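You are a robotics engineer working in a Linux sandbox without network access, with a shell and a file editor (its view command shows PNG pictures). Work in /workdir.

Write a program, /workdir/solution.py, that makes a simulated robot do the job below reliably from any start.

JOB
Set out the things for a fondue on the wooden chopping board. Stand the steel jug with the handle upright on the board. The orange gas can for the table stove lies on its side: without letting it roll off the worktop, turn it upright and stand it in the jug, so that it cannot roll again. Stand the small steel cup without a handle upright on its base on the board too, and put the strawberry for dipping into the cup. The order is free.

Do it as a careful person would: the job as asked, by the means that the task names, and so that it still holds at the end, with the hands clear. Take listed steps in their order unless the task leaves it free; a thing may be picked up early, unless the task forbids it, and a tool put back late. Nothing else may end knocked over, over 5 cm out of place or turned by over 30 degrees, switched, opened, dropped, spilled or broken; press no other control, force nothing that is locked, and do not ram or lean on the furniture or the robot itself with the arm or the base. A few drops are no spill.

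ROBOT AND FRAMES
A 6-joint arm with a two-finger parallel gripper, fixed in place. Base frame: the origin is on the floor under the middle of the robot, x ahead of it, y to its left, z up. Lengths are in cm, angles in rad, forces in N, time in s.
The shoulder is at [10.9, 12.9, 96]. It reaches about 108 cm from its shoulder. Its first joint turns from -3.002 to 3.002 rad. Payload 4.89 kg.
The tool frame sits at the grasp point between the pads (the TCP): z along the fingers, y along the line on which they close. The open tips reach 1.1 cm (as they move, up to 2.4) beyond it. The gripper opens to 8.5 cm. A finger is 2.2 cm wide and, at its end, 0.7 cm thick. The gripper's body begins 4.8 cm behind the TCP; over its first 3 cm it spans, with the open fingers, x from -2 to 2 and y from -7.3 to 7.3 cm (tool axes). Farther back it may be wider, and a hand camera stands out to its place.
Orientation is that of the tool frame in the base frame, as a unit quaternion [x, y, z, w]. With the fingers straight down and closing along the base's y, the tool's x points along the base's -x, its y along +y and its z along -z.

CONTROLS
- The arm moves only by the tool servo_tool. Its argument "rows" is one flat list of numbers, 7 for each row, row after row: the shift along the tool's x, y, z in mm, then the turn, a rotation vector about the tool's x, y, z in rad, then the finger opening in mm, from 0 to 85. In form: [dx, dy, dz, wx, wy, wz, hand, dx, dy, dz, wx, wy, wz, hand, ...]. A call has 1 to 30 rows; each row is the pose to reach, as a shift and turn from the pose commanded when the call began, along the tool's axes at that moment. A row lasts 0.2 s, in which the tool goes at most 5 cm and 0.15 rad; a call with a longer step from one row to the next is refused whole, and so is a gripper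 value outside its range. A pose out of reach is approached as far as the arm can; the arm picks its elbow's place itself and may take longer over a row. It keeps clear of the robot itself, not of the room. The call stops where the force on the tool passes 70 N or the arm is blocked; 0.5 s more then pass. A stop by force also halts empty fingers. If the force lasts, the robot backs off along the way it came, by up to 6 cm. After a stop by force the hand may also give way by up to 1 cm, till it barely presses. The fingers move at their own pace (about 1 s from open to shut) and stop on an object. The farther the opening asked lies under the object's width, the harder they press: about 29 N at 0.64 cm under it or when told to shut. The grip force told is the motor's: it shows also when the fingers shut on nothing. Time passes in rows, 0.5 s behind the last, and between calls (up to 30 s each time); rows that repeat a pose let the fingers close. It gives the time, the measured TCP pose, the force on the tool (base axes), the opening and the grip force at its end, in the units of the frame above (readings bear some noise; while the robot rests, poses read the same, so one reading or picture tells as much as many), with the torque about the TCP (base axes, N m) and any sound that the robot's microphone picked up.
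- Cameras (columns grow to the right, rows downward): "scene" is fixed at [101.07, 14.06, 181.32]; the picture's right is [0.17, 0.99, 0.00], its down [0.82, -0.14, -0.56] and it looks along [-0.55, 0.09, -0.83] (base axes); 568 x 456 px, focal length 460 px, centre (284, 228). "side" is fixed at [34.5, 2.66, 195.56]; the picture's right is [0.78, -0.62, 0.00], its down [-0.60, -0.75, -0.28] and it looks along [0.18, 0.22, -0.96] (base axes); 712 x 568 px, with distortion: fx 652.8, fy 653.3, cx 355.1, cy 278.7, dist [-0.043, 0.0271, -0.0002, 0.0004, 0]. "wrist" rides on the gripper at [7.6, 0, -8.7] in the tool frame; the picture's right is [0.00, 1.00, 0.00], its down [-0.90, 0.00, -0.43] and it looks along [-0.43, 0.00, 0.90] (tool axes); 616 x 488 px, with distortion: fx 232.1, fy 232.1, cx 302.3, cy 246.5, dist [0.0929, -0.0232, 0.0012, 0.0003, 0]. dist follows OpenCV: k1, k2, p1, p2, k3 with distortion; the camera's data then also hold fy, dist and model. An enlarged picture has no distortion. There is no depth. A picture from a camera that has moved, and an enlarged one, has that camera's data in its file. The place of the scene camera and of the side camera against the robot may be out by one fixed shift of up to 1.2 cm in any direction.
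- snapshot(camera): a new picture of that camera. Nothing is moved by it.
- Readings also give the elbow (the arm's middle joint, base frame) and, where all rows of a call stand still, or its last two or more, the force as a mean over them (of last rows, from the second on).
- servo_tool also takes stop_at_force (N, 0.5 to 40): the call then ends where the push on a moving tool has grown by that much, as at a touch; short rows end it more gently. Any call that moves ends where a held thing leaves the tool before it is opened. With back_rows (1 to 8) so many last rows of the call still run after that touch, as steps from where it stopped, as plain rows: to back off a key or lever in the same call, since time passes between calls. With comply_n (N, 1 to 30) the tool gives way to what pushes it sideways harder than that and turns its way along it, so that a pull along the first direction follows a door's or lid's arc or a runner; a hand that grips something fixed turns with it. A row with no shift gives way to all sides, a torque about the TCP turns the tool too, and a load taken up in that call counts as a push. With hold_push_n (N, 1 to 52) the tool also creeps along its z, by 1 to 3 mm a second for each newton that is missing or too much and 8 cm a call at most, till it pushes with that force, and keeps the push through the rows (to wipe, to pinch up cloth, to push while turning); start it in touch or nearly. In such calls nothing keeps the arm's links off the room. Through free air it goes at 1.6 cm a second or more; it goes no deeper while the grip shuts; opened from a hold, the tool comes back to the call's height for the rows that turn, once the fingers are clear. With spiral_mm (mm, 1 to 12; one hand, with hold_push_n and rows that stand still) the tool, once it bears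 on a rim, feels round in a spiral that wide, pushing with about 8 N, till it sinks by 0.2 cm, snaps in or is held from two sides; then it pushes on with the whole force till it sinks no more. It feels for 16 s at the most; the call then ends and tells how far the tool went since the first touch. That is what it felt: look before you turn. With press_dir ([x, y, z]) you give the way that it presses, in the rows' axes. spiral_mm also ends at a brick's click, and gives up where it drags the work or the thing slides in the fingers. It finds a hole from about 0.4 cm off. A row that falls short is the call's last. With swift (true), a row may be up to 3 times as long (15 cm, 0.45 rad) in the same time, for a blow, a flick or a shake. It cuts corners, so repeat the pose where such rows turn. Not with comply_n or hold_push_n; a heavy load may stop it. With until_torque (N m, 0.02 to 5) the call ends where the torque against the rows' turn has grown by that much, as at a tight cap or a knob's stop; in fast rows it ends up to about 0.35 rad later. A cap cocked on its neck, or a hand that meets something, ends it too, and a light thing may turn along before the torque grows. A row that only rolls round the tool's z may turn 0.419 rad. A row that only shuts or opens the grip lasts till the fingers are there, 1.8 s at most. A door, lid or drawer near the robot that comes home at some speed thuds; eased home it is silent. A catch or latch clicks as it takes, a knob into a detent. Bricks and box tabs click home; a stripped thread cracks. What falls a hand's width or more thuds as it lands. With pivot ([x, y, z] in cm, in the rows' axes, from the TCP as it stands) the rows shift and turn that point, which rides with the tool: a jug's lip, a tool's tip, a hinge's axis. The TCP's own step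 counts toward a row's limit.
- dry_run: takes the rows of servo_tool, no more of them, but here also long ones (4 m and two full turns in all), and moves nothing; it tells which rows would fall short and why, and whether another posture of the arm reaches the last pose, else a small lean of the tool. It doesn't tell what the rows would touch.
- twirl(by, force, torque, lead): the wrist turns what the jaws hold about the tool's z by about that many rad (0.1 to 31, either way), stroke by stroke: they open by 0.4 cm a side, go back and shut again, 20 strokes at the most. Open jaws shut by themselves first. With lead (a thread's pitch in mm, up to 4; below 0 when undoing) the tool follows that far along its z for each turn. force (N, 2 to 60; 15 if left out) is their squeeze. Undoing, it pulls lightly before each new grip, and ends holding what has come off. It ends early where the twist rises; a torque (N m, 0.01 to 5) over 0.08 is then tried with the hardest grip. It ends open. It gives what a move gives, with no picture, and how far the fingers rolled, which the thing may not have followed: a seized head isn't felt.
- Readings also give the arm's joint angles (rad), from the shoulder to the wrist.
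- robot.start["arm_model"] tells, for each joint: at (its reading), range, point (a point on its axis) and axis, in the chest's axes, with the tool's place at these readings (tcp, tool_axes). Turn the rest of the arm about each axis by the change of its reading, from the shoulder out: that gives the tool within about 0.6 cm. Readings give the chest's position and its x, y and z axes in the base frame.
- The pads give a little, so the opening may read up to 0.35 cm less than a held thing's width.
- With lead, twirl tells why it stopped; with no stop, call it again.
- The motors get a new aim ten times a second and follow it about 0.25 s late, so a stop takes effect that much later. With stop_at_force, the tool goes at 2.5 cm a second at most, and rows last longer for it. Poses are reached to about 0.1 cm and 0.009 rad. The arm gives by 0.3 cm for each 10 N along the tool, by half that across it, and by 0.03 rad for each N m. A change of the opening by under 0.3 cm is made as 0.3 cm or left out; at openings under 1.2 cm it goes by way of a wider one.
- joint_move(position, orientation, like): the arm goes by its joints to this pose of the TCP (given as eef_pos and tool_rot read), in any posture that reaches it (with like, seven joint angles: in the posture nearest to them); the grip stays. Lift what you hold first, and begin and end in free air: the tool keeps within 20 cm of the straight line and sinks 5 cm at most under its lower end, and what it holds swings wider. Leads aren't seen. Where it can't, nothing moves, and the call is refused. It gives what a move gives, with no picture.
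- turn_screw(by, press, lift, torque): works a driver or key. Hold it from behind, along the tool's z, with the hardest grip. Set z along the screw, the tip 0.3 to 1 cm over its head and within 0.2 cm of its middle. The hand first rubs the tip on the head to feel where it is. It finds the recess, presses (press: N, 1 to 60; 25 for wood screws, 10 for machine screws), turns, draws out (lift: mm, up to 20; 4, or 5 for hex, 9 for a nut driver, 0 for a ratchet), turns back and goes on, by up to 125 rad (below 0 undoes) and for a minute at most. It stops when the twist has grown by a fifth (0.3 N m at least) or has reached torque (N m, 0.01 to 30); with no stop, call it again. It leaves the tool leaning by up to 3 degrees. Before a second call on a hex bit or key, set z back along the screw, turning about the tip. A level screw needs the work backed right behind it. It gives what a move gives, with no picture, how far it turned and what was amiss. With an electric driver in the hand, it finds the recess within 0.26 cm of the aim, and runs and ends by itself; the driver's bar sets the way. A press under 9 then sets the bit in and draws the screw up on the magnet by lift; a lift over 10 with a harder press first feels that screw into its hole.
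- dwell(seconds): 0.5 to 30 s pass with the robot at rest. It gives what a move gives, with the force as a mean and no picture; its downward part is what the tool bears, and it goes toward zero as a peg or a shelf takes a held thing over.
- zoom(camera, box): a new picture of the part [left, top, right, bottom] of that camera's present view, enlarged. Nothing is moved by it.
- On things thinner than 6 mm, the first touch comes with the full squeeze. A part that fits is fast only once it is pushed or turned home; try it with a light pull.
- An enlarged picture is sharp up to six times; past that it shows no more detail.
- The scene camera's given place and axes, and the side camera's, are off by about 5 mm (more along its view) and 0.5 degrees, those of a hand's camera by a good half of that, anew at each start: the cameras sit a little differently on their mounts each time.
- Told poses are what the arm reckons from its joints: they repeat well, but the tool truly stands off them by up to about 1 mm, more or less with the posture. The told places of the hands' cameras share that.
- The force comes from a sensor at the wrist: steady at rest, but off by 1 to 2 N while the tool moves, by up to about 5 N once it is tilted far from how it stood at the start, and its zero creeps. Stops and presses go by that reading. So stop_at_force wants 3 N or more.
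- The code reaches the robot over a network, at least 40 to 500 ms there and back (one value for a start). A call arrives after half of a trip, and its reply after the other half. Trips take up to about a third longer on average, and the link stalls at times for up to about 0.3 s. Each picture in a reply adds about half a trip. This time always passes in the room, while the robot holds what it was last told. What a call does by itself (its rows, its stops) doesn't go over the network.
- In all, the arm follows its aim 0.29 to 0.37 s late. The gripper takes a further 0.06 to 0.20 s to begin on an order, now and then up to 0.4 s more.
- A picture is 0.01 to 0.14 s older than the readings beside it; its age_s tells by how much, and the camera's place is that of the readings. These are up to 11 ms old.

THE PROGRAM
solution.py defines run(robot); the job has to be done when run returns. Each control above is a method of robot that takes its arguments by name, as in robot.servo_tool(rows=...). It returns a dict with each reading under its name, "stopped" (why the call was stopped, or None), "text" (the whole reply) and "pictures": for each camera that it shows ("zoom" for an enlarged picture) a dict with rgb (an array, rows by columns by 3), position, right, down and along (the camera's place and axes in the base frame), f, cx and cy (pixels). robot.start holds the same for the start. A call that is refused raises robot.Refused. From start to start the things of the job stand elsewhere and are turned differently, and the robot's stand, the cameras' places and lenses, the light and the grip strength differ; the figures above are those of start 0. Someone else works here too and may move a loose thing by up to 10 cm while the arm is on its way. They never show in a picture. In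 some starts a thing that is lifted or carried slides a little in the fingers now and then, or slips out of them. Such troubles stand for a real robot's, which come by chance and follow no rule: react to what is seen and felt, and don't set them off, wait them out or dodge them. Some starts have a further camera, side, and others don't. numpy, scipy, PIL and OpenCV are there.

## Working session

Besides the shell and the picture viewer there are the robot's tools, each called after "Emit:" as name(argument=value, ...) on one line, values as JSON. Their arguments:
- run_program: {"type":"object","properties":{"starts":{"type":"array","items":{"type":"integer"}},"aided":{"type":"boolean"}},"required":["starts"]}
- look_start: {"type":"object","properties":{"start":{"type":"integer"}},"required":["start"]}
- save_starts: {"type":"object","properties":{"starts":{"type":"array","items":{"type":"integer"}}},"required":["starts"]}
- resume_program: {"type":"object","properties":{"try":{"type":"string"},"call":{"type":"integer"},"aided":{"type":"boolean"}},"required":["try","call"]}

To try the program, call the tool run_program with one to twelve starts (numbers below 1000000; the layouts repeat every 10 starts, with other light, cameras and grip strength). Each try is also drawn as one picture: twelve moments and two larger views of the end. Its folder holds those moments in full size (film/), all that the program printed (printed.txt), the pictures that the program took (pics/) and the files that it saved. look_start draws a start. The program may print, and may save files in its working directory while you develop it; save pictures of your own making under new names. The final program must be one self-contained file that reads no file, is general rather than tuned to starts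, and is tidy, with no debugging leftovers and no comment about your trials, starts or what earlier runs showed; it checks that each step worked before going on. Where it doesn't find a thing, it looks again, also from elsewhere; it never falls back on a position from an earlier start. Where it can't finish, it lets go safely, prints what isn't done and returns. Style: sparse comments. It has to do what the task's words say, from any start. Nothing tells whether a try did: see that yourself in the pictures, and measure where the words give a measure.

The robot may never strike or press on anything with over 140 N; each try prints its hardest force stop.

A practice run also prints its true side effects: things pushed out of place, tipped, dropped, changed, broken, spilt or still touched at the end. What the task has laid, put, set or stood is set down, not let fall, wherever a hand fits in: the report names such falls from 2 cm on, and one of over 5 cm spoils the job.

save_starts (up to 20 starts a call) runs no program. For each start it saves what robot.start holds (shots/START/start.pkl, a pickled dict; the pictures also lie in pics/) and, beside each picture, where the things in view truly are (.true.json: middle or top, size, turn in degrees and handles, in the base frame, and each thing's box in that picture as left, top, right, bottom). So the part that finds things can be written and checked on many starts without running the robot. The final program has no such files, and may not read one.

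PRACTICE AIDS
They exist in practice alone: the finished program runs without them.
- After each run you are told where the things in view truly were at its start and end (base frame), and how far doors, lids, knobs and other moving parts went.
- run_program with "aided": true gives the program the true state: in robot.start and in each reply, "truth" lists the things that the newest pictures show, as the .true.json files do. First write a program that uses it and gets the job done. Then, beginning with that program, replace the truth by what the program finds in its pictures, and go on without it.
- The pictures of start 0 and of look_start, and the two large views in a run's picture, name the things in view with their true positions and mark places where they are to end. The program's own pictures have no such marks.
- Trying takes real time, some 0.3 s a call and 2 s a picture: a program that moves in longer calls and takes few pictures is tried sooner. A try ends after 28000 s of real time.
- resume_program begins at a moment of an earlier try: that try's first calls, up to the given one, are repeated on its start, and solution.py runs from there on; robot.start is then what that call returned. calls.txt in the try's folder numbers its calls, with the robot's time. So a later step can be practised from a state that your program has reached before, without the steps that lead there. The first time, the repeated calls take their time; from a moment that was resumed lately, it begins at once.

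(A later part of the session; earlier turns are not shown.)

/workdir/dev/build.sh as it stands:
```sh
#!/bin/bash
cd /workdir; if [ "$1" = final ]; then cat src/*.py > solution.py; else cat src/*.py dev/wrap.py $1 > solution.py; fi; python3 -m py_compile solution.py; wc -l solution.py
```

```bash
cd /workdir; cat src/d_arm.py; sed -n 1,330p src/e_job.py
```

```text
# ---------------------------------------------------------------- the arm

class Arm:
    def __init__(self, robot):
        self.robot = robot
        self.read(robot.start)
        self.grip = OPEN
        self.mount = np.zeros(6)
        model = robot.start["arm_model"]
        points, axes = np.array(model["point"], float), np.array(model["axis"], float)
        self.base = points[0] + robot.start["chest position"]
        self.upper, self.fore = (np.linalg.norm(np.cross(points[b] - points[a], axes[1])) for a, b in ((1, 3), (3, 4)))
        self.offset = (points[5] - points[0]) @ axes[1]
        self.link = (points[6] - points[5]) @ unit(np.cross(axes[6], axes[1]))
        self.hand = (np.array(model["tcp"]) - points[5]) @ axes[6]

    def read(self, reading):
        self.reading = reading
        self.position = np.array(reading["eef_pos"], float)
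        self.axes = Rotation.from_quat(reading["tool_rot"]).as_matrix()
        self.opening = reading["opening"]

    @property
    def pose(self):
        yaw = bearing(self.axes[:, 1]) - np.pi / 2
        return self.posed(self.position, yaw, np.arctan2(self.axes[:, 2] @ heading(yaw), -self.axes[2, 2]))

    def azimuth(self, point):
        return bearing(point[:3] - self.base)

    def posed(self, position, yaw, tilt=0.0):
        """A pose whose yaw is counted so that no move winds the wrist through its stop."""
        neutral = self.azimuth(position) - np.arcsin(min(self.offset / apart(position, self.base), 1))
        return np.array([*position, neutral + wrap(yaw - neutral), tilt])

    def posture(self, poses):
        """How much reach is to spare at each pose, in cm, and balls that fill the arm there."""
        axes = tool_axes(poses[:, 3], poses[:, 4])
        wrist = poses[:, :3] - self.hand * axes[..., 2] - self.base
        radius = np.hypot(wrist[:, 0], wrist[:, 1])
        side = heading(bearing(wrist) - np.arcsin(np.minimum(self.offset / radius, 1)) + np.pi / 2)
        link = np.cross(axes[..., 2], side)
        end = wrist - self.link * unit(link) - self.offset * side
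        span = np.linalg.norm(end, axis=1, keepdims=True)
        roll = np.arctan2((side * axes[..., 0]).sum(1), (side * axes[..., 1]).sum(1))
        along = (span ** 2 + self.upper ** 2 - self.fore ** 2) / (2 * span)
        elbow = (along * end + np.sqrt(np.maximum(self.upper ** 2 - along ** 2, 0)) * np.cross(end, side)) / span
        swing = (side * axes[..., 2]).sum(1)
        stretch = span[:, 0] - 24, self.upper + self.fore - 0.8 - span[:, 0], radius - self.offset - 8
        wrist_stops = 20 * (2.75 - np.abs(roll)), 25 * (swing + 0.8), 25 * (0.92 - swing)
        mast = np.maximum(elbow[:, 0] - 6, elbow[:, 1] + 8)
        slim = [wrist + k * axes[..., 2] for k in (-2, 2, 6)]
        thick = [end + self.offset * side * k for k in (0.5, 1)]
        thick += [elbow + (end - elbow) * k for k in np.linspace(0, 1, 6)]
        thick += [elbow * k + self.offset * side for k in (0.6, 0.8, 1.0)]
        balls = [as_balls(self.base + point, girth) for points, girth in ((slim, 4.4), (thick, 5.5)) for point in points]
        return np.min([*stretch, *wrist_stops, mast], 0), np.stack(balls, 1)

    def raised(self, pose, height):
        """The pose lifted towards a height, as far as the arm reaches."""
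        ladder = np.array([shifted(pose, UP * rise) for rise in np.linspace(0, max(height - pose[2], 0), 20)])
        able = np.append(self.posture(ladder)[0] > 0.5, False)
        return ladder[np.argmax(able[:-1] & ~able[1:])]

    def servo(self, poses, **options):
        shifts = (poses[:, :3] - self.position) @ self.axes * 10
        twists = Rotation.from_matrix(self.axes.T @ tool_axes(poses[:, 3], poses[:, 4])).as_rotvec()
        rows = np.column_stack([shifts, twists, [self.grip * 10] * len(poses)])
        self.read(self.robot.servo_tool(rows=np.vstack([rows, rows[-1]]).ravel().tolist(), **options))
        return self.reading["stopped"]

    def move(self, *poses, step=4.0, touch=None):
        """Goes through the poses. Gives "touch" or "slip" if that ended the move early."""
        options = {} if touch is None else {"stop_at_force": touch}
        path = spaced([self.pose, *poses], step)
        parts = [path[first:first + 24] for first in range(0, len(path), 24)]
        for part in parts + [path[-1:]]:
            if part is not parts[0] and len(part) == 1 and self.is_at(part[0], 0.15, 0.02):
                continue
            if np.linalg.norm(part[0, :3] - self.position) > 4.8 or np.abs(part[0] - self.pose)[3:].max() > 0.14:
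                break
            stopped = self.servo(part, **options)
            if stopped and "held thing" in stopped:
                return "slip"
            if stopped and touch is not None:
                return "touch"
            if stopped:
                raise Setback(stopped)
        if not self.is_at(path[-1], 0.5):
            raise Setback("the arm fell short of a pose")
        return None

    def is_at(self, pose, distance, angle=0.05):
        error = self.pose - pose
        return np.linalg.norm(error[:3]) < distance and np.abs(error[3:]).max() < angle

    def set_grip(self, opening, rows=2):
        self.grip = opening
        self.read(self.robot.servo_tool(rows=[0, 0, 0, 0, 0, 0, float(opening) * 10] * rows))

    def squeeze(self):
        forces = [self.robot.dwell(seconds=0.5)["gripper_force"] for _ in range(3)]
        return np.mean(forces + [self.reading["gripper_force"]])

    def look(self, held=None):
        """A picture from the hand. The fingers block its view, as do `held` balls in the tool frame."""
        balls = finger_balls(self.opening) if held is None else np.vstack([finger_balls(self.opening), held])
        picture = self.robot.snapshot(camera="wrist")["pictures"]["wrist"]
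        return View(picture, placed(balls, self.position, self.axes)).remount(self.mount)

    def unmasked(self, view):
        return View(view.picture).remount(self.mount)

    def look_closely(self, view, point, half):
        column, row = view.project(point)
        reach = half * view.focal[0] / np.linalg.norm(point - view.eye)
        box = np.clip([column - reach, row - reach, column + reach, row + reach], 0, view.rgb.shape[1::-1] * 2)
        picture = self.robot.zoom(camera="wrist", box=[int(v) for v in box])["pictures"]["zoom"]
        return View(picture).remount(self.mount)


# ---------------------------------------------------------------- the job

@dataclass
class Grasp:
    pose: np.ndarray
    opening: float
    widths: tuple  # the least and the most that the fingers read when they hold the thing
    depth: float  # how far back along `way` the fingers are level with the thing's top
    way: np.ndarray
    final: bool = True  # or else only good for laying the thing where it can be gripped better

    @property
    def hover(self):
        return shifted(self.pose, self.way * (self.depth + LOW_HOVER))


@dataclass
class Load:
    name: str
    thing: object  # as it was when taken
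    grasp: Grasp
    balls: np.ndarray  # in the tool frame
    way_out: list


class Job:
    STEPS = {"jug": "the jug is not on the board", "can": "the gas can is not standing in the jug",
             "cup": "the cup is not on the board", "berry": "the strawberry is not in the cup"}
    HOLDERS = {"can": "jug", "berry": "cup"}

    def __init__(self, robot):
        self.robot = robot
        self.arm = Arm(robot)
        self.scene = None
        self.load = None
        self.blocked = []  # grasp poses on the way to which the fingers met something
        self.dropped = set()
        self.surveys = 0
        self.calibrated = False
        self.random = np.random.default_rng(0)

    # ---- planning

    def loaded_hand(self):
        hand = hand_balls(max(self.arm.opening, self.arm.grip))
        return hand if self.load is None else np.vstack([hand, self.load.balls])

    def rate(self, options, hand, skip=(), spare=0.35):
        """Of options (cost, poses, result), the best whose path is in reach and clear, with its full cost."""
        lowest, choice = np.inf, None
        for cost, poses, result in sorted(options, key=lambda option: option[0]):
            if cost >= lowest:
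                break
            path = np.vstack([poses[0], spaced(poses, 2.0, 0.2)])
            reach, links = self.arm.posture(path)
            if reach.min() < min(spare, reach[0] - 0.2 if self.arm.is_at(path[0], 0.5) else spare):
                continue
            balls = placed(hand, path[:, :3], tool_axes(path[:, 3], path[:, 4]))
            gaps = self.scene.gaps(np.concatenate([balls, links], 1), skip)
            cost += 3 * (np.maximum(1 - gaps / MARGIN, 0) ** 2).sum() + 20 * max(0.6 - gaps[1:].min(), 0)
            cost += 8 * max(spare + 0.5 - reach[1:].min(), 0)
            if cost < lowest and gaps[1:].min() > min(0.1, gaps[0] - 0.1):
                lowest, choice = cost, result
        return lowest, choice

    def cheapest(self, options, hand=None, skip=(), spare=0.35):
        _, choice = self.rate(options, self.loaded_hand() if hand is None else hand, skip, spare)
        if choice is None:
            raise Setback("no clear way for the hand")
        return choice

    def route(self, goal):
        """Up, across and down if that will do, or else by way of some other pose."""
        start = self.arm.pose
        sideways = heading(bearing(goal - start) + np.pi / 2)
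        detours = (0, -8, 8, -16, 16) if apart(start, goal) > 6 else (0,)
        ways = []
        for height in np.arange(min(start[2], goal[2]), max(start[2], self.scene.worktop + 44) + 1, 1.5):
            first, last = self.arm.raised(start, height), self.arm.raised(goal, height)
            for detour in detours:
                via = self.arm.raised(shifted((first + last) / 2, detour * sideways), height)
                ways.append((0, np.array([start, first, via, last, goal])))
        for _ in range(150):
            via = start + self.random.random(5) * (goal - start) + self.random.normal(0, [9, 9, 0, 0, 0])
            via[2] = max(start[2], goal[2]) + self.random.uniform(0, 12)
            ways.append((20, np.array([start, via, shifted(goal, UP * (via[2] - goal[2])), goal])))
        options = []
        for cost, poses in ways:
            cost += 0.05 * np.linalg.norm(np.diff(poses[:, :3], axis=0), axis=1).sum()
            options.append((cost + (0.02 if self.load is None else 0.25) * poses[:, 2].max(), poses, poses[1:]))
        return self.cheapest(options, spare=0.0)

    def travel(self, goal):
        for _ in range(4):
            slipped = self.arm.move(*self.route(goal), step=4.0 if self.load is None else 1.5)
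            if self.load is not None:
                self.check_hold()
            if not slipped:
                return
        raise Setback("the load keeps slipping")

    def upright(self, foot, up, spot, yaw):
        """The pose at which a load stands on a spot, given its foot and its up in the tool frame."""
        tilt = np.arctan2(-up[0], -up[2])
        return self.arm.posed(spot - tool_axes(yaw, tilt) @ foot, yaw, tilt)

    def turn_cost(self, pose):
        return 0.4 * abs(pose[3] - self.arm.azimuth(pose)) + 0.4 * abs(pose[3] - self.arm.pose[3])

    # ---- looking

    def overview(self, azimuth, radius, height, tilt=0.0):
        """A picture from high above everything."""
        goal = self.arm.posed(at_height(self.arm.base + radius * heading(azimuth), height - 12), azimuth, tilt)
        goal = self.arm.raised(goal, height)
        if self.scene is None:
            self.arm.move(self.arm.raised(self.arm.pose, height), goal)
        else:
            self.travel(goal)
        return self.arm.look()

    def set_up(self):
        """Finds the board and all else, then calibrates the hand camera over the board."""
        arm, pictures = self.arm, self.robot.start["pictures"]
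        area, height = Map(arm.base, 90, 1.5), arm.base[2] - 3
        scores, _ = area.bars([View(pictures["scene"]), View(pictures["wrist"])], height, "wood",
                              BOARD_LENGTH / 2, BOARD_WIDTH / 2, 18)
        _, rough = area.peak(scores, height)
        for swing in (0, -0.5, 0.5, -1.0, -1.5):
            view = self.overview(arm.azimuth(rough) + swing, 50, height + 42)
            board = find_board([view], at_height(view.eye, height))
            if board is not None:
                break
        else:
            raise Setback("the board was not found")
        self.scene = Scene(board)
        views = self.survey()
        self.calibrate(views)
        self.take_stock(views)

    def calibrate(self, views):
        arm, board = self.arm, self.scene.board
        poses = [arm.posed(board.centre + 8 * UP - 7 * heading(yaw), yaw) for yaw in turns(16)]
        self.travel(self.cheapest([(self.turn_cost(pose), [shifted(pose, 20 * UP), pose], pose) for pose in poses]))
        fingers = arm.unmasked(arm.look())

        def outline(p, view):
            if view is fingers:
                points, across, used = finger_outline(arm.position, arm.axes, view.eye)
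            else:
                points, across, used = Board(p[:3], p[3]).outline(view.eye)
            return view.as_seen(points, p[4:]), across, used

        spread = [2, 2, 2, 0.1, 0.8, 0.8, 0.8, 0.01, 0.01, 0.01]
        p, support = fit(outline, [*board.centre, board.angle, *np.zeros(6)], spread, views + [fingers], "warmth",
                         (1.0, 0.7, 0.4, 0.25))
        if support < 0.6:
            raise Setback("the hand camera could not be calibrated")
        self.scene.board, arm.mount, self.calibrated = Board(p[:3], p[3]), p[4:], True
        for view in views:
            view.remount(arm.mount)

    def survey(self):
        """Pictures of the worktop from the board round to straight ahead, and wider if need be."""
        board, shift = self.scene.board, (0, 1, -1)[self.surveys % 3]
        self.surveys += 1
        side = self.arm.azimuth(board.centre)
        fan = np.linspace(side, side - np.copysign(max(abs(side), 0.8), side), 3) + np.copysign(0.1, side) + 0.1 * shift
        height, views = board.centre[2] + 42, []
        for stops in ([(a, 48, 0) for a in fan] + [(a, 68, 0.25) for a in fan[::-1]],
                      [(a, 58, 0.1) for a in np.linspace(2 * fan[0] - fan[1], 2 * fan[2] - fan[1], 6)]):
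            views += [self.overview(azimuth, radius + 2 * shift, height, tilt) for azimuth, radius, tilt in stops]
            self.take_stock(views)
            if None not in self.scene.things.values():
                break
        return views

    def take_stock(self, views):
        middle = np.mean([view.eye for view in views], 0)
        middle += 12 * heading(self.arm.azimuth(middle))
        self.scene.find_clutter(views, middle, 60)
        for name in self.scene.things:
            self.note(name, self.scene.find(name, views, middle, 60), views)

    def note(self, name, thing, views):
        known, self.scene.things[name] = self.scene.things[name], thing
        if name == "jug" and isinstance(thing, Vessel):
            thing.votes = sum((thing.handle_votes(view) for view in views if view.eye[2] > thing.top + 9), np.zeros(120))
            if isinstance(known, Vessel) and known.votes is not None:
                thing.votes += known.votes * (0.8 if apart(known.foot, thing.foot) < 1 else 0.1)

    def sight(self, name, view=None):
        """Finds a thing afresh from where the hand is. Gives how far it lies from where it was."""
        known, view = self.scene.things[name], view or self.arm.look(self.load and self.load.balls)
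        found = self.scene.find(name, [view], known.centre, 13)
        if found is None:
            return None
        self.note(name, found, [view])
        return float(np.linalg.norm(found.centre - known.centre))

    def confirm(self, name, view=None):
        moved = self.sight(name, view)
        if moved is None:
            raise Setback(f"the {name} is out of sight")
        return moved

    def review(self, *names):
        """Looks from above whether things are where they were left."""
        middle = np.mean([self.scene.things[name].centre for name in names], 0)
        view = self.overview(self.arm.azimuth(middle), max(apart(middle, self.arm.base), 48), self.scene.worktop + 34)
        for name in names:
            self.confirm(name, view)

    def is_in_place(self, name):
        things = self.scene.things
        thing = things[name]
        if name not in self.HOLDERS:
            return isinstance(thing, Vessel) and self.scene.board.inset(thing.foot) > thing.shape.rim + 0.5
        holder = things[self.HOLDERS[name]]
        if thing is None or not isinstance(holder, Vessel):
            return False
        return apart(thing.centre, holder.foot) < holder.shape.rim - 1

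    # ---- taking and leaving

    def grasps(self, thing):
        """Ways to grip a thing, each with its cost. The first is the best where there is room."""
        kinds = {Vessel: self.rim_grasps, Tipped: self.tipped_grasps, Can: self.can_grasps, Berry: self.berry_grasps}
        return kinds[type(thing)](thing)

    def home_in(self, name):
        """Sinks over a thing, looking and correcting, until the open fingers are around it."""
        arm, near, loyalty = self.arm, False, 0
        arm.grip = OPEN
        for _ in range(10):
            _, grasp = self.best_grasp(name, self.grasps(self.scene.things[name]), loyalty)
            if grasp is None:
                raise Setback(f"no room to grasp the {name}")
            hover = grasp.hover
            if near and arm.is_at(hover, 0.4, 0.15):
                arm.grip = grasp.opening
                arm.move(hover)
                arm.set_grip(grasp.opening)
                blocked = arm.move(grasp.pose, step=0.5, touch=5)
                if not blocked and (self.sight(name) or 0) < 0.6:
                    return grasp
                self.blocked += [grasp.pose] if blocked else []
                arm.move(hover)
            else:
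                goal = arm.raised(hover, hover[2] + (0 if near else HIGH_HOVER))
                if self.scene.gaps(placed(self.loaded_hand(), goal[:3], tool_axes(*goal[3:]))) < 1:
                    arm.set_grip(min(arm.grip, grasp.opening))
                self.travel(goal)
            if self.confirm(name) < 2:
                near, loyalty = True, loyalty + 4 * near
            else:
                near, loyalty = False, 0
        raise Setback(f"the fingers did not get around the {name}")

    def best_grasp(self, name, grasps, loyalty=0):
        """Cost and grasp. Those that the hand does not hover over yet cost `loyalty` more."""
        options = {}
        for cost, grasp in grasps:
            cost += self.turn_cost(grasp.pose) + loyalty * (not self.arm.is_at(grasp.hover, 0.6, 0.3))
            cost += 15 * sum(np.linalg.norm(grasp.pose[:4] - pose[:4]) < 1.5 for pose in self.blocked)
            above = self.arm.raised(grasp.hover, grasp.hover[2] + 14)
            cost += 2 * max(grasp.hover[2] + 4 - above[2], 0)
            options.setdefault(grasp.opening, []).append((cost, [above, grasp.hover, grasp.pose], grasp))
        rated = [self.rate(group, hand_balls(opening), [name]) for opening, group in options.items()]
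        return min(rated, key=lambda pair: pair[0])

    def take(self, name, grasp):
        arm, thing, in_jug = self.arm, self.scene.things[name], name == "can" and self.is_in_place("can")
        balls = thing.balls()
        balls[:, :3] = (balls[:, :3] - arm.position) @ arm.axes
        self.load, self.scene.things[name] = Load(name, thing, grasp, balls, [grasp.pose]), None
        self.check_hold()
        start, top = arm.pose, arm.raised(arm.pose, arm.position[2] + 5)[2]
        options = []
        for aside in (0, -1.5, 1.5, -2.5, 2.5):
            clear = shifted(start, aside * arm.axes[:, 1] + 2.6 * UP)
            way = [clear, shifted(clear, UP * max(top - clear[2], 0))]
            options.append((0.3 * abs(aside), [start, *way], way))
        self.load.way_out += [shifted(start, CAN_HOVER * UP)] if in_jug else self.cheapest(options, spare=0.0)
        arm.move(*self.load.way_out[1:], step=1.0)
        self.check_hold()

    def holds(self):
        if self.load.name == "berry":
            view, centre = self.arm.look(), self.arm.position + self.arm.axes @ self.load.balls[0, :3]
            return view.share("red", centre) + view.share("green", centre) > 0.55
        least, most = self.load.grasp.widths
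        return least < self.arm.opening < most

    def check_hold(self):
        if not self.holds():
            self.dropped |= {self.load.name} - {"berry"}
            raise Setback(f"the {self.load.name} is not in the fingers")

    def lower(self, pose, early):
        """Lowers the load until it rests, which has to be at most `early` above the pose."""
        for _ in range(3):
            outcome = self.arm.move(shifted(pose, -2.5 * UP), step=0.25, touch=4.5)
            self.check_hold()
            if outcome == "touch" and self.arm.position[2] < pose[2] + 0.8:
                return
        if outcome != "touch" or self.arm.position[2] > pose[2] + early:
            raise Setback(f"the {self.load.name} did not come to rest where it should")

    def let_go(self, way):
        grasp = self.load.grasp
        self.arm.set_grip(grasp.opening)
        self.dropped.discard(self.load.name)
        self.load = None
        self.arm.move(shifted(self.arm.pose, way * (grasp.depth + LOW_HOVER)), step=1.0)

    def spots(self):
        """Places on the board, each with its distance from the best one for the load.

        The cup keeps to the end that faces the strawberry, so that neither has to pass the jug.
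        """
        board, origin = self.scene.board, self.scene.things["berry"] or self.load.thing
        along, across = heading(board.angle), heading(board.angle + np.pi / 2)
        along *= np.sign((origin.centre - board.centre) @ along)
        across *= np.sign((board.centre - self.arm.base) @ across)
        best = board.centre + (6 * across - 3 * along if self.load.name == "jug" else 12 * along)
        spots = [board.centre + a * along + b * across for a, b in product(range(-12, 13, 3), range(-6, 7, 3))]
        return [(apart(spot, best), spot) for spot in spots]
```

```bash
cd /workdir; sed -n 331,660p src/e_job.py; cat dev/wrap.py; cat dev/xr.py
```

```text
    def set_on_board(self):
        arm, name, thing, grasp = self.arm, self.load.name, self.load.thing, self.load.grasp
        righting = isinstance(thing, Tipped) and grasp.final
        foot, up = (thing.base, thing.axis) if righting else (thing.foot, UP)
        foot, up = np.array([foot - grasp.pose[:3], up]) @ tool_axes(*grasp.pose[3:])
        options = []
        for (distance, spot), turn in product(self.spots(), turns(12)):
            pose = self.upright(foot, up, spot, grasp.pose[3] + turn)
            there = Vessel(thing.shape, spot) if righting else thing.moved(spot, turn)
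            cost = 0.4 * distance + self.turn_cost(pose)
            cost += 0 if grasp.final else self.best_grasp(name, [next(self.grasps(there))])[0]
            options.append((cost, [shifted(pose, 8 * UP), shifted(pose, 2.5 * UP)], (pose, there)))
        pose, there = self.cheapest(options)
        self.travel(shifted(pose, 2.5 * UP))
        if name == "berry":
            arm.move(shifted(pose, 0.15 * UP), step=0.3, touch=3)
        else:
            self.lower(pose, 2.8)
        self.let_go(-arm.axes[:, 2] if isinstance(thing, Tipped) else grasp.way)
        self.scene.things[name] = there
        arm.move(arm.raised(arm.pose, arm.position[2] + HIGH_HOVER))
        self.confirm(name)

    def recover(self):
        """Puts back what is still held, and frees the hand."""
        arm, load = self.arm, self.load
        if load is not None and self.holds():
            self.travel(load.way_out[-1])
            arm.move(*load.way_out[-2::-1], step=0.3, touch=4.5)
            self.let_go(load.grasp.way)
        elif load is not None and arm.is_at(load.grasp.pose, 1.0):
            self.let_go(load.grasp.way)
        self.load = None
        arm.move(arm.raised(arm.pose, self.scene.worktop + 24), step=0.5, touch=8)
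        arm.grip = OPEN

    def withdraw(self):
        """Sets down what is held, where it came from or else right here, and lifts the hand."""
        try:
            self.recover()
        except Setback:
            if self.load is not None:
                self.arm.move(shifted(self.arm.pose, UP * (self.scene.worktop + 2 - self.arm.position[2])),
                              step=0.3, touch=4.5)
                self.let_go(-self.arm.axes[:, 2])
            self.recover()

    # ---- the jug and the cup

    def rim_grasps(self, vessel):
        top = at_height(vessel.foot, vessel.top)
        for side in turns(24):
            if vessel.shape is CUP:
                yield 0.0, Grasp(self.arm.posed(top - 0.8 * UP, side), OPEN, CUP_WIDTHS, 0.8 + fingertip(OPEN), UP)
            off_balance = 0.0 if vessel.handle is None else abs(wrap(side - vessel.handle - np.pi))
            point = top + (vessel.shape.rim - 0.07) * heading(side) - RIM_GRIP * UP
            for quarter, tilt in product((-np.pi / 2, np.pi / 2), (0.0, 0.25, 0.5)):
                pose = self.arm.posed(point + 2.4 * tilt * UP, side + quarter, tilt)
                yield 8 + 1.5 * off_balance + 8 * tilt, Grasp(pose, 3.2, WALL_WIDTHS, RIM_GRIP + 2.7, UP)

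    def tipped_grasps(self, vessel):
        """Grasps at the mouth, leaning halfway between how it lies and how it will stand, and ways out of a corner."""
        def along(point, way, tilt):
            for flip in (0, 1):
                pose = self.arm.posed(point, bearing(way) + np.pi * flip, tilt * (-1) ** flip)
                yield pose, -tool_axes(*pose[3:])[:, 2]

        axis, pitch = vessel.axis, np.arcsin(vessel.axis[2])
        if vessel.shape is CUP:
            for lean, depth, rise in product((0.8, 0.6, 1.0, 0.4, 0.0, -0.4), (1.5, 4.0), (0.0, 0.6, 1.2)):
                final = lean > 0 and depth < 2 and rise < 1
                cost = 6 * abs(lean - 0.8 * final) + 10 * rise + 40 * (not final)
                for pose, back in along(vessel.mouth - depth * axis + rise * UP, axis, pitch - lean):
                    yield cost, Grasp(pose, OPEN, CUP_WIDTHS, 5.0, back, final)
            return
        beside = np.sign(np.cos(vessel.roll)) * vessel.left
        for lean, side in product((0.8, 1.0, 0.65), (-1, 1)):
            point = vessel.mouth + side * (JUG.rim - 0.2) * beside + (0.5 + 0.2 * side) * UP + (0.7 - 1.6 * lean) * axis
            for pose, back in along(point, axis, pitch - lean):
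                yield 11 + 10 * abs(lean - 0.85) + 3 * side, Grasp(pose, 3.2, WALL_WIDTHS, 4.5, back)
        root, outward = vessel.strut
        for lean in (0.5, 0.35, 0.7):
            for pose, back in along(root + STRUT_GRIP * outward, outward, -lean):
                yield 40 + 20 * abs(lean - 0.5), Grasp(shifted(pose, 1.7 * back), 3.2, WALL_WIDTHS, 4.0, back, False)

    def place_vessel(self, name):
        grasp = self.home_in(name)
        self.arm.set_grip(0)
        self.take(name, grasp)
        self.set_on_board()

    # ---- the gas can

    def can_grasps(self, can):
        """Grasps near the nozzle, leaning so that the hand ends above the upright can, and ways out of a corner."""
        yaws = turns(24) if can.standing else [bearing(can.axis)]
        leans = {0.55: 0, 0.45: 1, 0.7: 1.2, 0.35: 10}  # and their costs
        for yaw, lean, opening, rise in product(yaws, leans, (OPEN, 7.7, 7.2), (0.0, 0.5)):
            tilt = (np.pi / 2 if can.standing else np.arcsin(can.axis[2])) - lean
            pose = self.arm.posed(can.base + CAN_GRIP * can.axis + rise * UP, yaw, tilt)
            way = -tool_axes(yaw, tilt)[:, 2] if can.standing else UP
            yield leans[lean] + 4 * rise + 8 * (OPEN - opening), Grasp(pose, opening, CAN_WIDTHS, 5.5, way)
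        places = [*product((5, 7, 9, 11), (0, -0.4, 0.4)), *product((1.5, 3), (0, 0.4, 0.8)), (13, -0.4), (14.5, -0.8)]
        for (along, tilt), rise, flip, opening in product(places, (0.3, 0.8, 1.25), (0, 1), (7.7, 7.2)):
            if not can.standing:
                point = can.base + along * can.axis + rise * UP
                pose = self.arm.posed(point, bearing(can.axis) + np.pi * flip, tilt * (-1) ** flip)
                cost = 45 + 2 * abs(along - 8) + 10 * rise + 5 * abs(tilt) + 8 * (OPEN - opening)
                yield cost, Grasp(pose, opening, CAN_WIDTHS, 5.5, UP, final=False)

    def can_in_hand(self, view, believed):
        """The can in the tool frame, as the picture shows it."""
        position, axes = self.arm.position, self.arm.axes

        def held(p):
            axis = np.array([-np.sin(p[0]), p[3], -np.cos(p[0])])
            return Can(p[1] * np.array([axis[2], 0, -axis[0]]) + [0, p[2], 0] - CAN_GRIP * axis, unit(axis))

        def outline(p, view):
            can = held(p)
            points, across, used = Can(position + axes @ can.base, axes @ can.axis).outline(view.eye)
            return points, across, used & (np.arange(len(used)) % 30 < 19) & (np.arange(len(used)) < 60)

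        tilt = np.arctan2(-believed.axis[0], -believed.axis[2])
        fits = [fit(outline, [tilt + lean, 0, 0, 0], [0.3, 1.0, 0.2, 0.02], [view], "redness", (0.8, 0.4, 0.2), 0.1)
                for lean in (0, -0.2, 0.2, -0.4, 0.4, 0.6)]
        p, support = max(fits, key=lambda pair: pair[1])
        if support < 0.5:
            raise Setback("the can does not sit in the fingers as it should")
        return held(p)

    def poses_in_jug(self, held):
        floor = self.scene.things["jug"].foot + VESSEL_FLOOR * UP
        return [self.upright(held.base, held.axis, floor, yaw) for yaw in self.arm.pose[3] + turns(24)]

    def way_into_jug(self, held):
        options = []
        for pose in self.poses_in_jug(held):
            back = shifted(pose, -tool_axes(*pose[3:])[:, 2] * 7)
            options.append((abs(pose[3] - self.arm.pose[3]), [shifted(pose, (CAN_HOVER + 1) * UP), pose, back], pose))
        return self.cheapest(options, hand_balls(OPEN), ["jug"])

    def look_past(self, held):
        """A picture with the can in the hand, and the can as it shows there."""
        arm = self.arm
        view = arm.look(as_balls(held.core(), CAN_RADIUS + 0.5))
        held = self.can_in_hand(arm.unmasked(view), held)
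        self.load.balls = held.balls()
        return view, held

    def seek_jug(self, held):
        """Sights the jug from beside it, where the can in the hand does not hide it."""
        misses = 0
        for _ in range(6):
            options = []
            for pose, aside in product(self.poses_in_jug(held), (-9, 9)):
                above, ahead = shifted(pose, CAN_HOVER * UP), heading(pose[3])
                stand = shifted(above, aside * np.cross(UP, ahead) - (7 + 3 * misses) * ahead)
                cost = 2 * self.turn_cost(stand) + (-1) ** misses * 0.1 * apart(stand, self.arm.position)
                options.append((cost, [above, stand], stand))
            self.travel(self.cheapest(options))
            view, held = self.look_past(held)
            jug = self.scene.things["jug"]
            found = self.scene.find("jug", [view], jug.foot, 13)
            if found is None:
                misses += 1
            elif apart(found.foot, jug.foot) > 0.7:
                jug.foot = found.foot
            elif self.is_in_place("jug"):
                return held
            else:
                break
        raise Setback("the jug is not ready for the can")

    def place_can(self):
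        arm = self.arm
        grasp = self.home_in("can")
        arm.set_grip(0)
        can = self.scene.things["can"]
        held = Can((can.base - arm.position) @ arm.axes, can.axis @ arm.axes)
        self.take("can", grasp)
        if not grasp.final:
            return self.set_on_board()
        held = self.seek_jug(held)
        for _ in range(3):
            inside = self.way_into_jug(held)
            self.travel(shifted(inside, CAN_HOVER * UP))
            before, held = held, self.look_past(held)[1]
            if np.linalg.norm(held.base - before.base) < 0.4:
                break
        self.lower(inside, 2.8)
        self.let_go(-arm.axes[:, 2])
        self.scene.things["can"] = Can(self.scene.things["jug"].foot + VESSEL_FLOOR * UP, UP)
        self.review("jug", "can")

    # ---- the strawberry

    def berry_grasps(self, berry):
        for turn, opening, tilt in product(turns(24), (4.6, 3.8), (0.0, 0.3)):
            yaw = berry.angle + turn
            pose = self.arm.posed(berry.centre - tool_axes(yaw, tilt)[:, 2] * (fingertip(2.8) - 0.55), yaw, tilt)
            askew = berry.askew(yaw)
            if askew < 0.3 or opening > 4:
                cost = 12 * askew ** 2 + 40 * (askew > 0.3) + 10 * tilt + 8 * (4.6 - opening)
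                yield cost, Grasp(pose, opening, None, 2.0, UP, final=askew < 0.5)

    def gauge_berry(self):
        """The strawberry's reach to either side along the closing line, from the TCP."""
        arm, berry = self.arm, self.scene.things["berry"]
        view = arm.look_closely(arm.look(), berry.centre, 4.5)
        red, green = berry_pixels(view, berry.centre)
        if len(red) < 100:
            raise Setback("the berry is out of sight")
        rays = view.rays(np.vstack([red, green])) @ arm.axes
        eye = (view.eye - arm.position) @ arm.axes
        distance = np.linalg.norm(((berry.centre - view.eye) @ arm.axes)[[0, 2]])
        return np.percentile(eye[1] + distance * rays[:, 1] / np.hypot(rays[:, 0], rays[:, 2]), [0.05, 99.95])

    def pinch(self, width):
        """Closes in steps too fine to bruise, each from a wider opening, until the pads touch."""
        for opening in np.arange(width + 0.2, width - 0.3, -0.015):
            self.arm.set_grip(opening + 0.35, 1)
            self.arm.set_grip(opening)
            if self.arm.squeeze() > 0.3:
                return
        self.arm.set_grip(width + 1.2)
        raise Setback("the fingers did not touch the berry")

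    def put_into_cup(self):
        arm, width = self.arm, self.arm.grip

        def over_cup(gap, yaw):
            cup = self.scene.things["cup"]
            return arm.posed(at_height(cup.foot, cup.top + fingertip(width) + gap), yaw)

        options = [(self.turn_cost(over_cup(0, yaw)), [over_cup(5, yaw), over_cup(-CUP_DIP, yaw)], yaw)
                   for yaw in arm.pose[3] + turns(24)]
        yaw, gap = self.cheapest(options, skip=["cup"]), 4.5
        for _ in range(7):
            self.travel(over_cup(gap, yaw))
            moved = self.sight("cup")
            if moved is not None and moved < 0.15 and gap < 4.5:
                break
            gap = min(gap + 5, 16) if moved is None else 2.0 if moved < 2 else 4.5
        else:
            raise Setback("the hand did not get over the cup")
        for dip, slack in ((CUP_DIP, 0.32), (2.0, 0.6), (1.7, 0.9)):
            arm.move(over_cup(2.0, yaw))
            arm.move(over_cup(-dip, yaw), step=0.3, touch=3)
            inside = arm.position[2] < over_cup(-1.55, yaw)[2]
            if inside:
                arm.set_grip(width + slack, 4)
                arm.set_grip(width)
            arm.move(over_cup(4.5, yaw), step=1.0)
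            if not self.holds():
                return
            self.confirm("cup")
        raise Setback("the berry did not get into the cup")

    def place_berry(self):
        arm = self.arm
        grasp = self.home_in("berry")
        left, right = self.gauge_berry()
        arm.move(shifted(arm.pose, arm.axes[:, 1] * (left + right) / 2))
        self.pinch(right - left)
        self.take("berry", grasp)
        if not grasp.final:
            return self.set_on_board()
        self.put_into_cup()
        self.load, self.scene.things["berry"] = None, Berry(self.scene.things["cup"].centre)
        arm.grip = OPEN
        self.review("cup", "berry")

    # ---- all of it

    def left_to_do(self):
        return [name for name in self.STEPS if self.scene is None or name in self.dropped or not self.is_in_place(name)]

    def next_step(self, tries):
        left = self.left_to_do()
        ready = [name for name in left
                 if self.scene.things[name] is not None and self.HOLDERS.get(name) not in left and tries[name] < 8]
        return min(ready, key=lambda name: tries[name] // 2, default=None)

    def carry_out(self):
        steps = {"jug": lambda: self.place_vessel("jug"), "can": self.place_can,
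                 "cup": lambda: self.place_vessel("cup"), "berry": self.place_berry}
        tries, searches, reviews, unsure = dict.fromkeys(steps, 0), 0, 0, False
        for _ in range(32):
            try:
                if not self.calibrated:
                    self.set_up()
                elif unsure:
                    self.withdraw()
                    self.survey()
                name, unsure = self.next_step(tries), False
                if name is not None:
                    tries[name] += 1
                    steps[name]()
                elif not self.left_to_do() and reviews < 2:
                    reviews += 1
                    self.review(*steps)
                    if not self.left_to_do():
                        return
                elif self.left_to_do() and searches < 3:
                    searches, unsure = searches + 1, True
                else:
                    return
            except (Setback, self.robot.Refused) as trouble:
                print(f"Setback: {trouble}.")
                unsure = True
        if self.scene is not None:
            self.withdraw()


def run(robot):
    job = Job(robot)
    try:
        job.carry_out()
    except (Setback, robot.Refused) as trouble:
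        print(f"Stopping: {trouble}.")
    for name in job.left_to_do():
        print(f"Not done: {Job.STEPS[name]}.")


# ======== development harness
import pickle as _pk, time as _tm, traceback as _tb
_LOG = open('log.txt', 'w'); _PICS = []; _STATE = {}; _T0 = _tm.time()
def say(*a):
    print(*[np.round(x, 2).tolist() if isinstance(x, (np.ndarray, float, np.floating)) else x for x in a], file=_LOG); _LOG.flush()
class _Robot:
    def __init__(s, r): s.r = r; s.start = r.start; s.Refused = r.Refused; s.n = 0; s.t0 = _tm.time(); s.last = r.start
    def __getattr__(s, k):
        def call(**kw):
            s.n += 1
            if s.n > 600 or _tm.time() - s.t0 > 3000: raise RuntimeError('watchdog')
            o = getattr(s.r, k)(**kw)
            if 'eef_pos' in o and k != 'dwell' and not o.get('pictures'):
                say('  #%d' % s.n, k, len(kw.get('rows', [])) // 7, kw.get('stop_at_force', ''), 't', o['time'], o['eef_pos'], 'op', o['opening'], o['gripper_force'], 'F', o.get('mean force', o['wrist_force']), (o['stopped'] or '')[:40], o.get('sound', '') or ('SOUND ' + o['text'][-120:] if 'thud' in o['text'] else ''))
            if o.get('pictures'):
                a = _STATE['job'].arm
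                _PICS.append(dict(n=s.n, pic=list(o['pictures'].values())[0], truth=o.get('truth'), p=a.position, R=a.axes, open=a.opening, mount=a.mount.copy(), load=_STATE['job'].load and _STATE['job'].load.name))
                say('  #%d' % s.n, k, 'pic', len(_PICS) - 1)
            return o
        return call
def _trace(cls, name, show=lambda s, r: r):
    f = getattr(cls, name)
    def g(s, *a, **k):
        say('>', name, *[x for x in a if isinstance(x, (str, float, int, np.ndarray))], '[w%d c%d]' % (_tm.time() - _T0, _tm.process_time()))
        try: r = f(s, *a, **k)
        except Setback as e:
            say('<', name, 'SETBACK', e); raise
        say('<', name, show(s, r)); return r
    setattr(cls, name, g)
np.set_printoptions(precision=2, suppress=True, linewidth=250)
_fit = fit
def fit(*a, **k):
    r = _fit(*a, **k); say('     fit', a[4], r[0], r[1]); return r
for _n in ('travel', 'home_in', 'take', 'holds', 'lower', 'let_go', 'recover', 'can_in_hand', 'gauge_berry', 'pinch', 'way_into_jug', 'seek_jug', 'review', 'set_on_board', 'put_into_cup'): _trace(Job, _n)
_trace(Job, 'best_grasp', lambda s, r: r) if 0 else None
_trace(Job, 'take_stock', lambda s, r: (s.scene.things, [r[0][:2].round(1).tolist() for r in s.scene.clutter[-6:]]))
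_trace(Job, 'sight', lambda s, r: (r, s.scene.things[s._nm]))
_sg = Job.sight
def _s(s, name, view=None): s._nm = name; return _sg(s, name, view)
Job.sight = _s
_trace(Job, 'calibrate', lambda s, r: (s.scene.board, s.arm.mount[:3], np.degrees(s.arm.mount[3:])))
_init = Job.__init__
def _i(s, r): _STATE['job'] = s; _init(s, r)
Job.__init__ = _i
_run = run
def run(robot):
    try: _run(_Robot(robot))
    finally:
        for e in _PICS: e['pic'] = dict(e['pic'], rgb=cv2.imencode('.png', e['pic']['rgb'])[1])
        _pk.dump(_PICS, open('log.pkl', 'wb'))
Vessel.__repr__ = lambda s: 'V(%s h%s)' % (np.round(s.foot, 2), None if s.votes is None else round(np.degrees(s.handle)))


_run2 = run
def run(robot):
    pics = {k: robot.snapshot(camera=k)['pictures'][k] for k in ('scene', 'wrist')}
    robot.start = dict(robot.start, pictures=pics)
    robot.start.setdefault('arm_model', {'at': [0.04189, -0.00087, 0.0, 1.39242, 1.39138, 1.5708, 0.04241], 'range': [[-2.96706, 2.96706], [-1.65806, 1.95477], [0.0, 0.0], [0.03491, 2.86234], [-1.15192, 4.76475], [-2.96706, 2.96706], [-3.05433, 3.05433]], 'point': [[6.0, 0.0, 0.0], [5.42, 13.79, 0.0], [5.42, 13.79, 0.0], [5.93, 0.7, 42.5], [44.47, 2.31, 49.49], [43.94, 15.0, 49.49], [53.93, 15.42, 39.49]], 'axis': [[0.0, 0.0, 1.0], [-0.0419, 0.9991, 0.0], [0.0, 0.0, 0.0], [-0.0419, 0.9991, 0.0], [0.0419, -0.9991, 0.0], [-0.9991, -0.0419, 0.0], [0.0, 0.0001, -1.0]], 'slides': [False, False, False, False, False, False, False], 'tcp': [53.93, 15.42, 25.29], 'tool_axes': [[-1.0, 0.0004, 0.0], [0.0004, 1.0, 0.0001], [0.0, 0.0001, -1.0]]})
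    _run2(robot)
```

```bash
cd /workdir; rm -rf src_bak_024; cp -r src src_bak_024; dev/build.sh
```

```text
1710 solution.py
```

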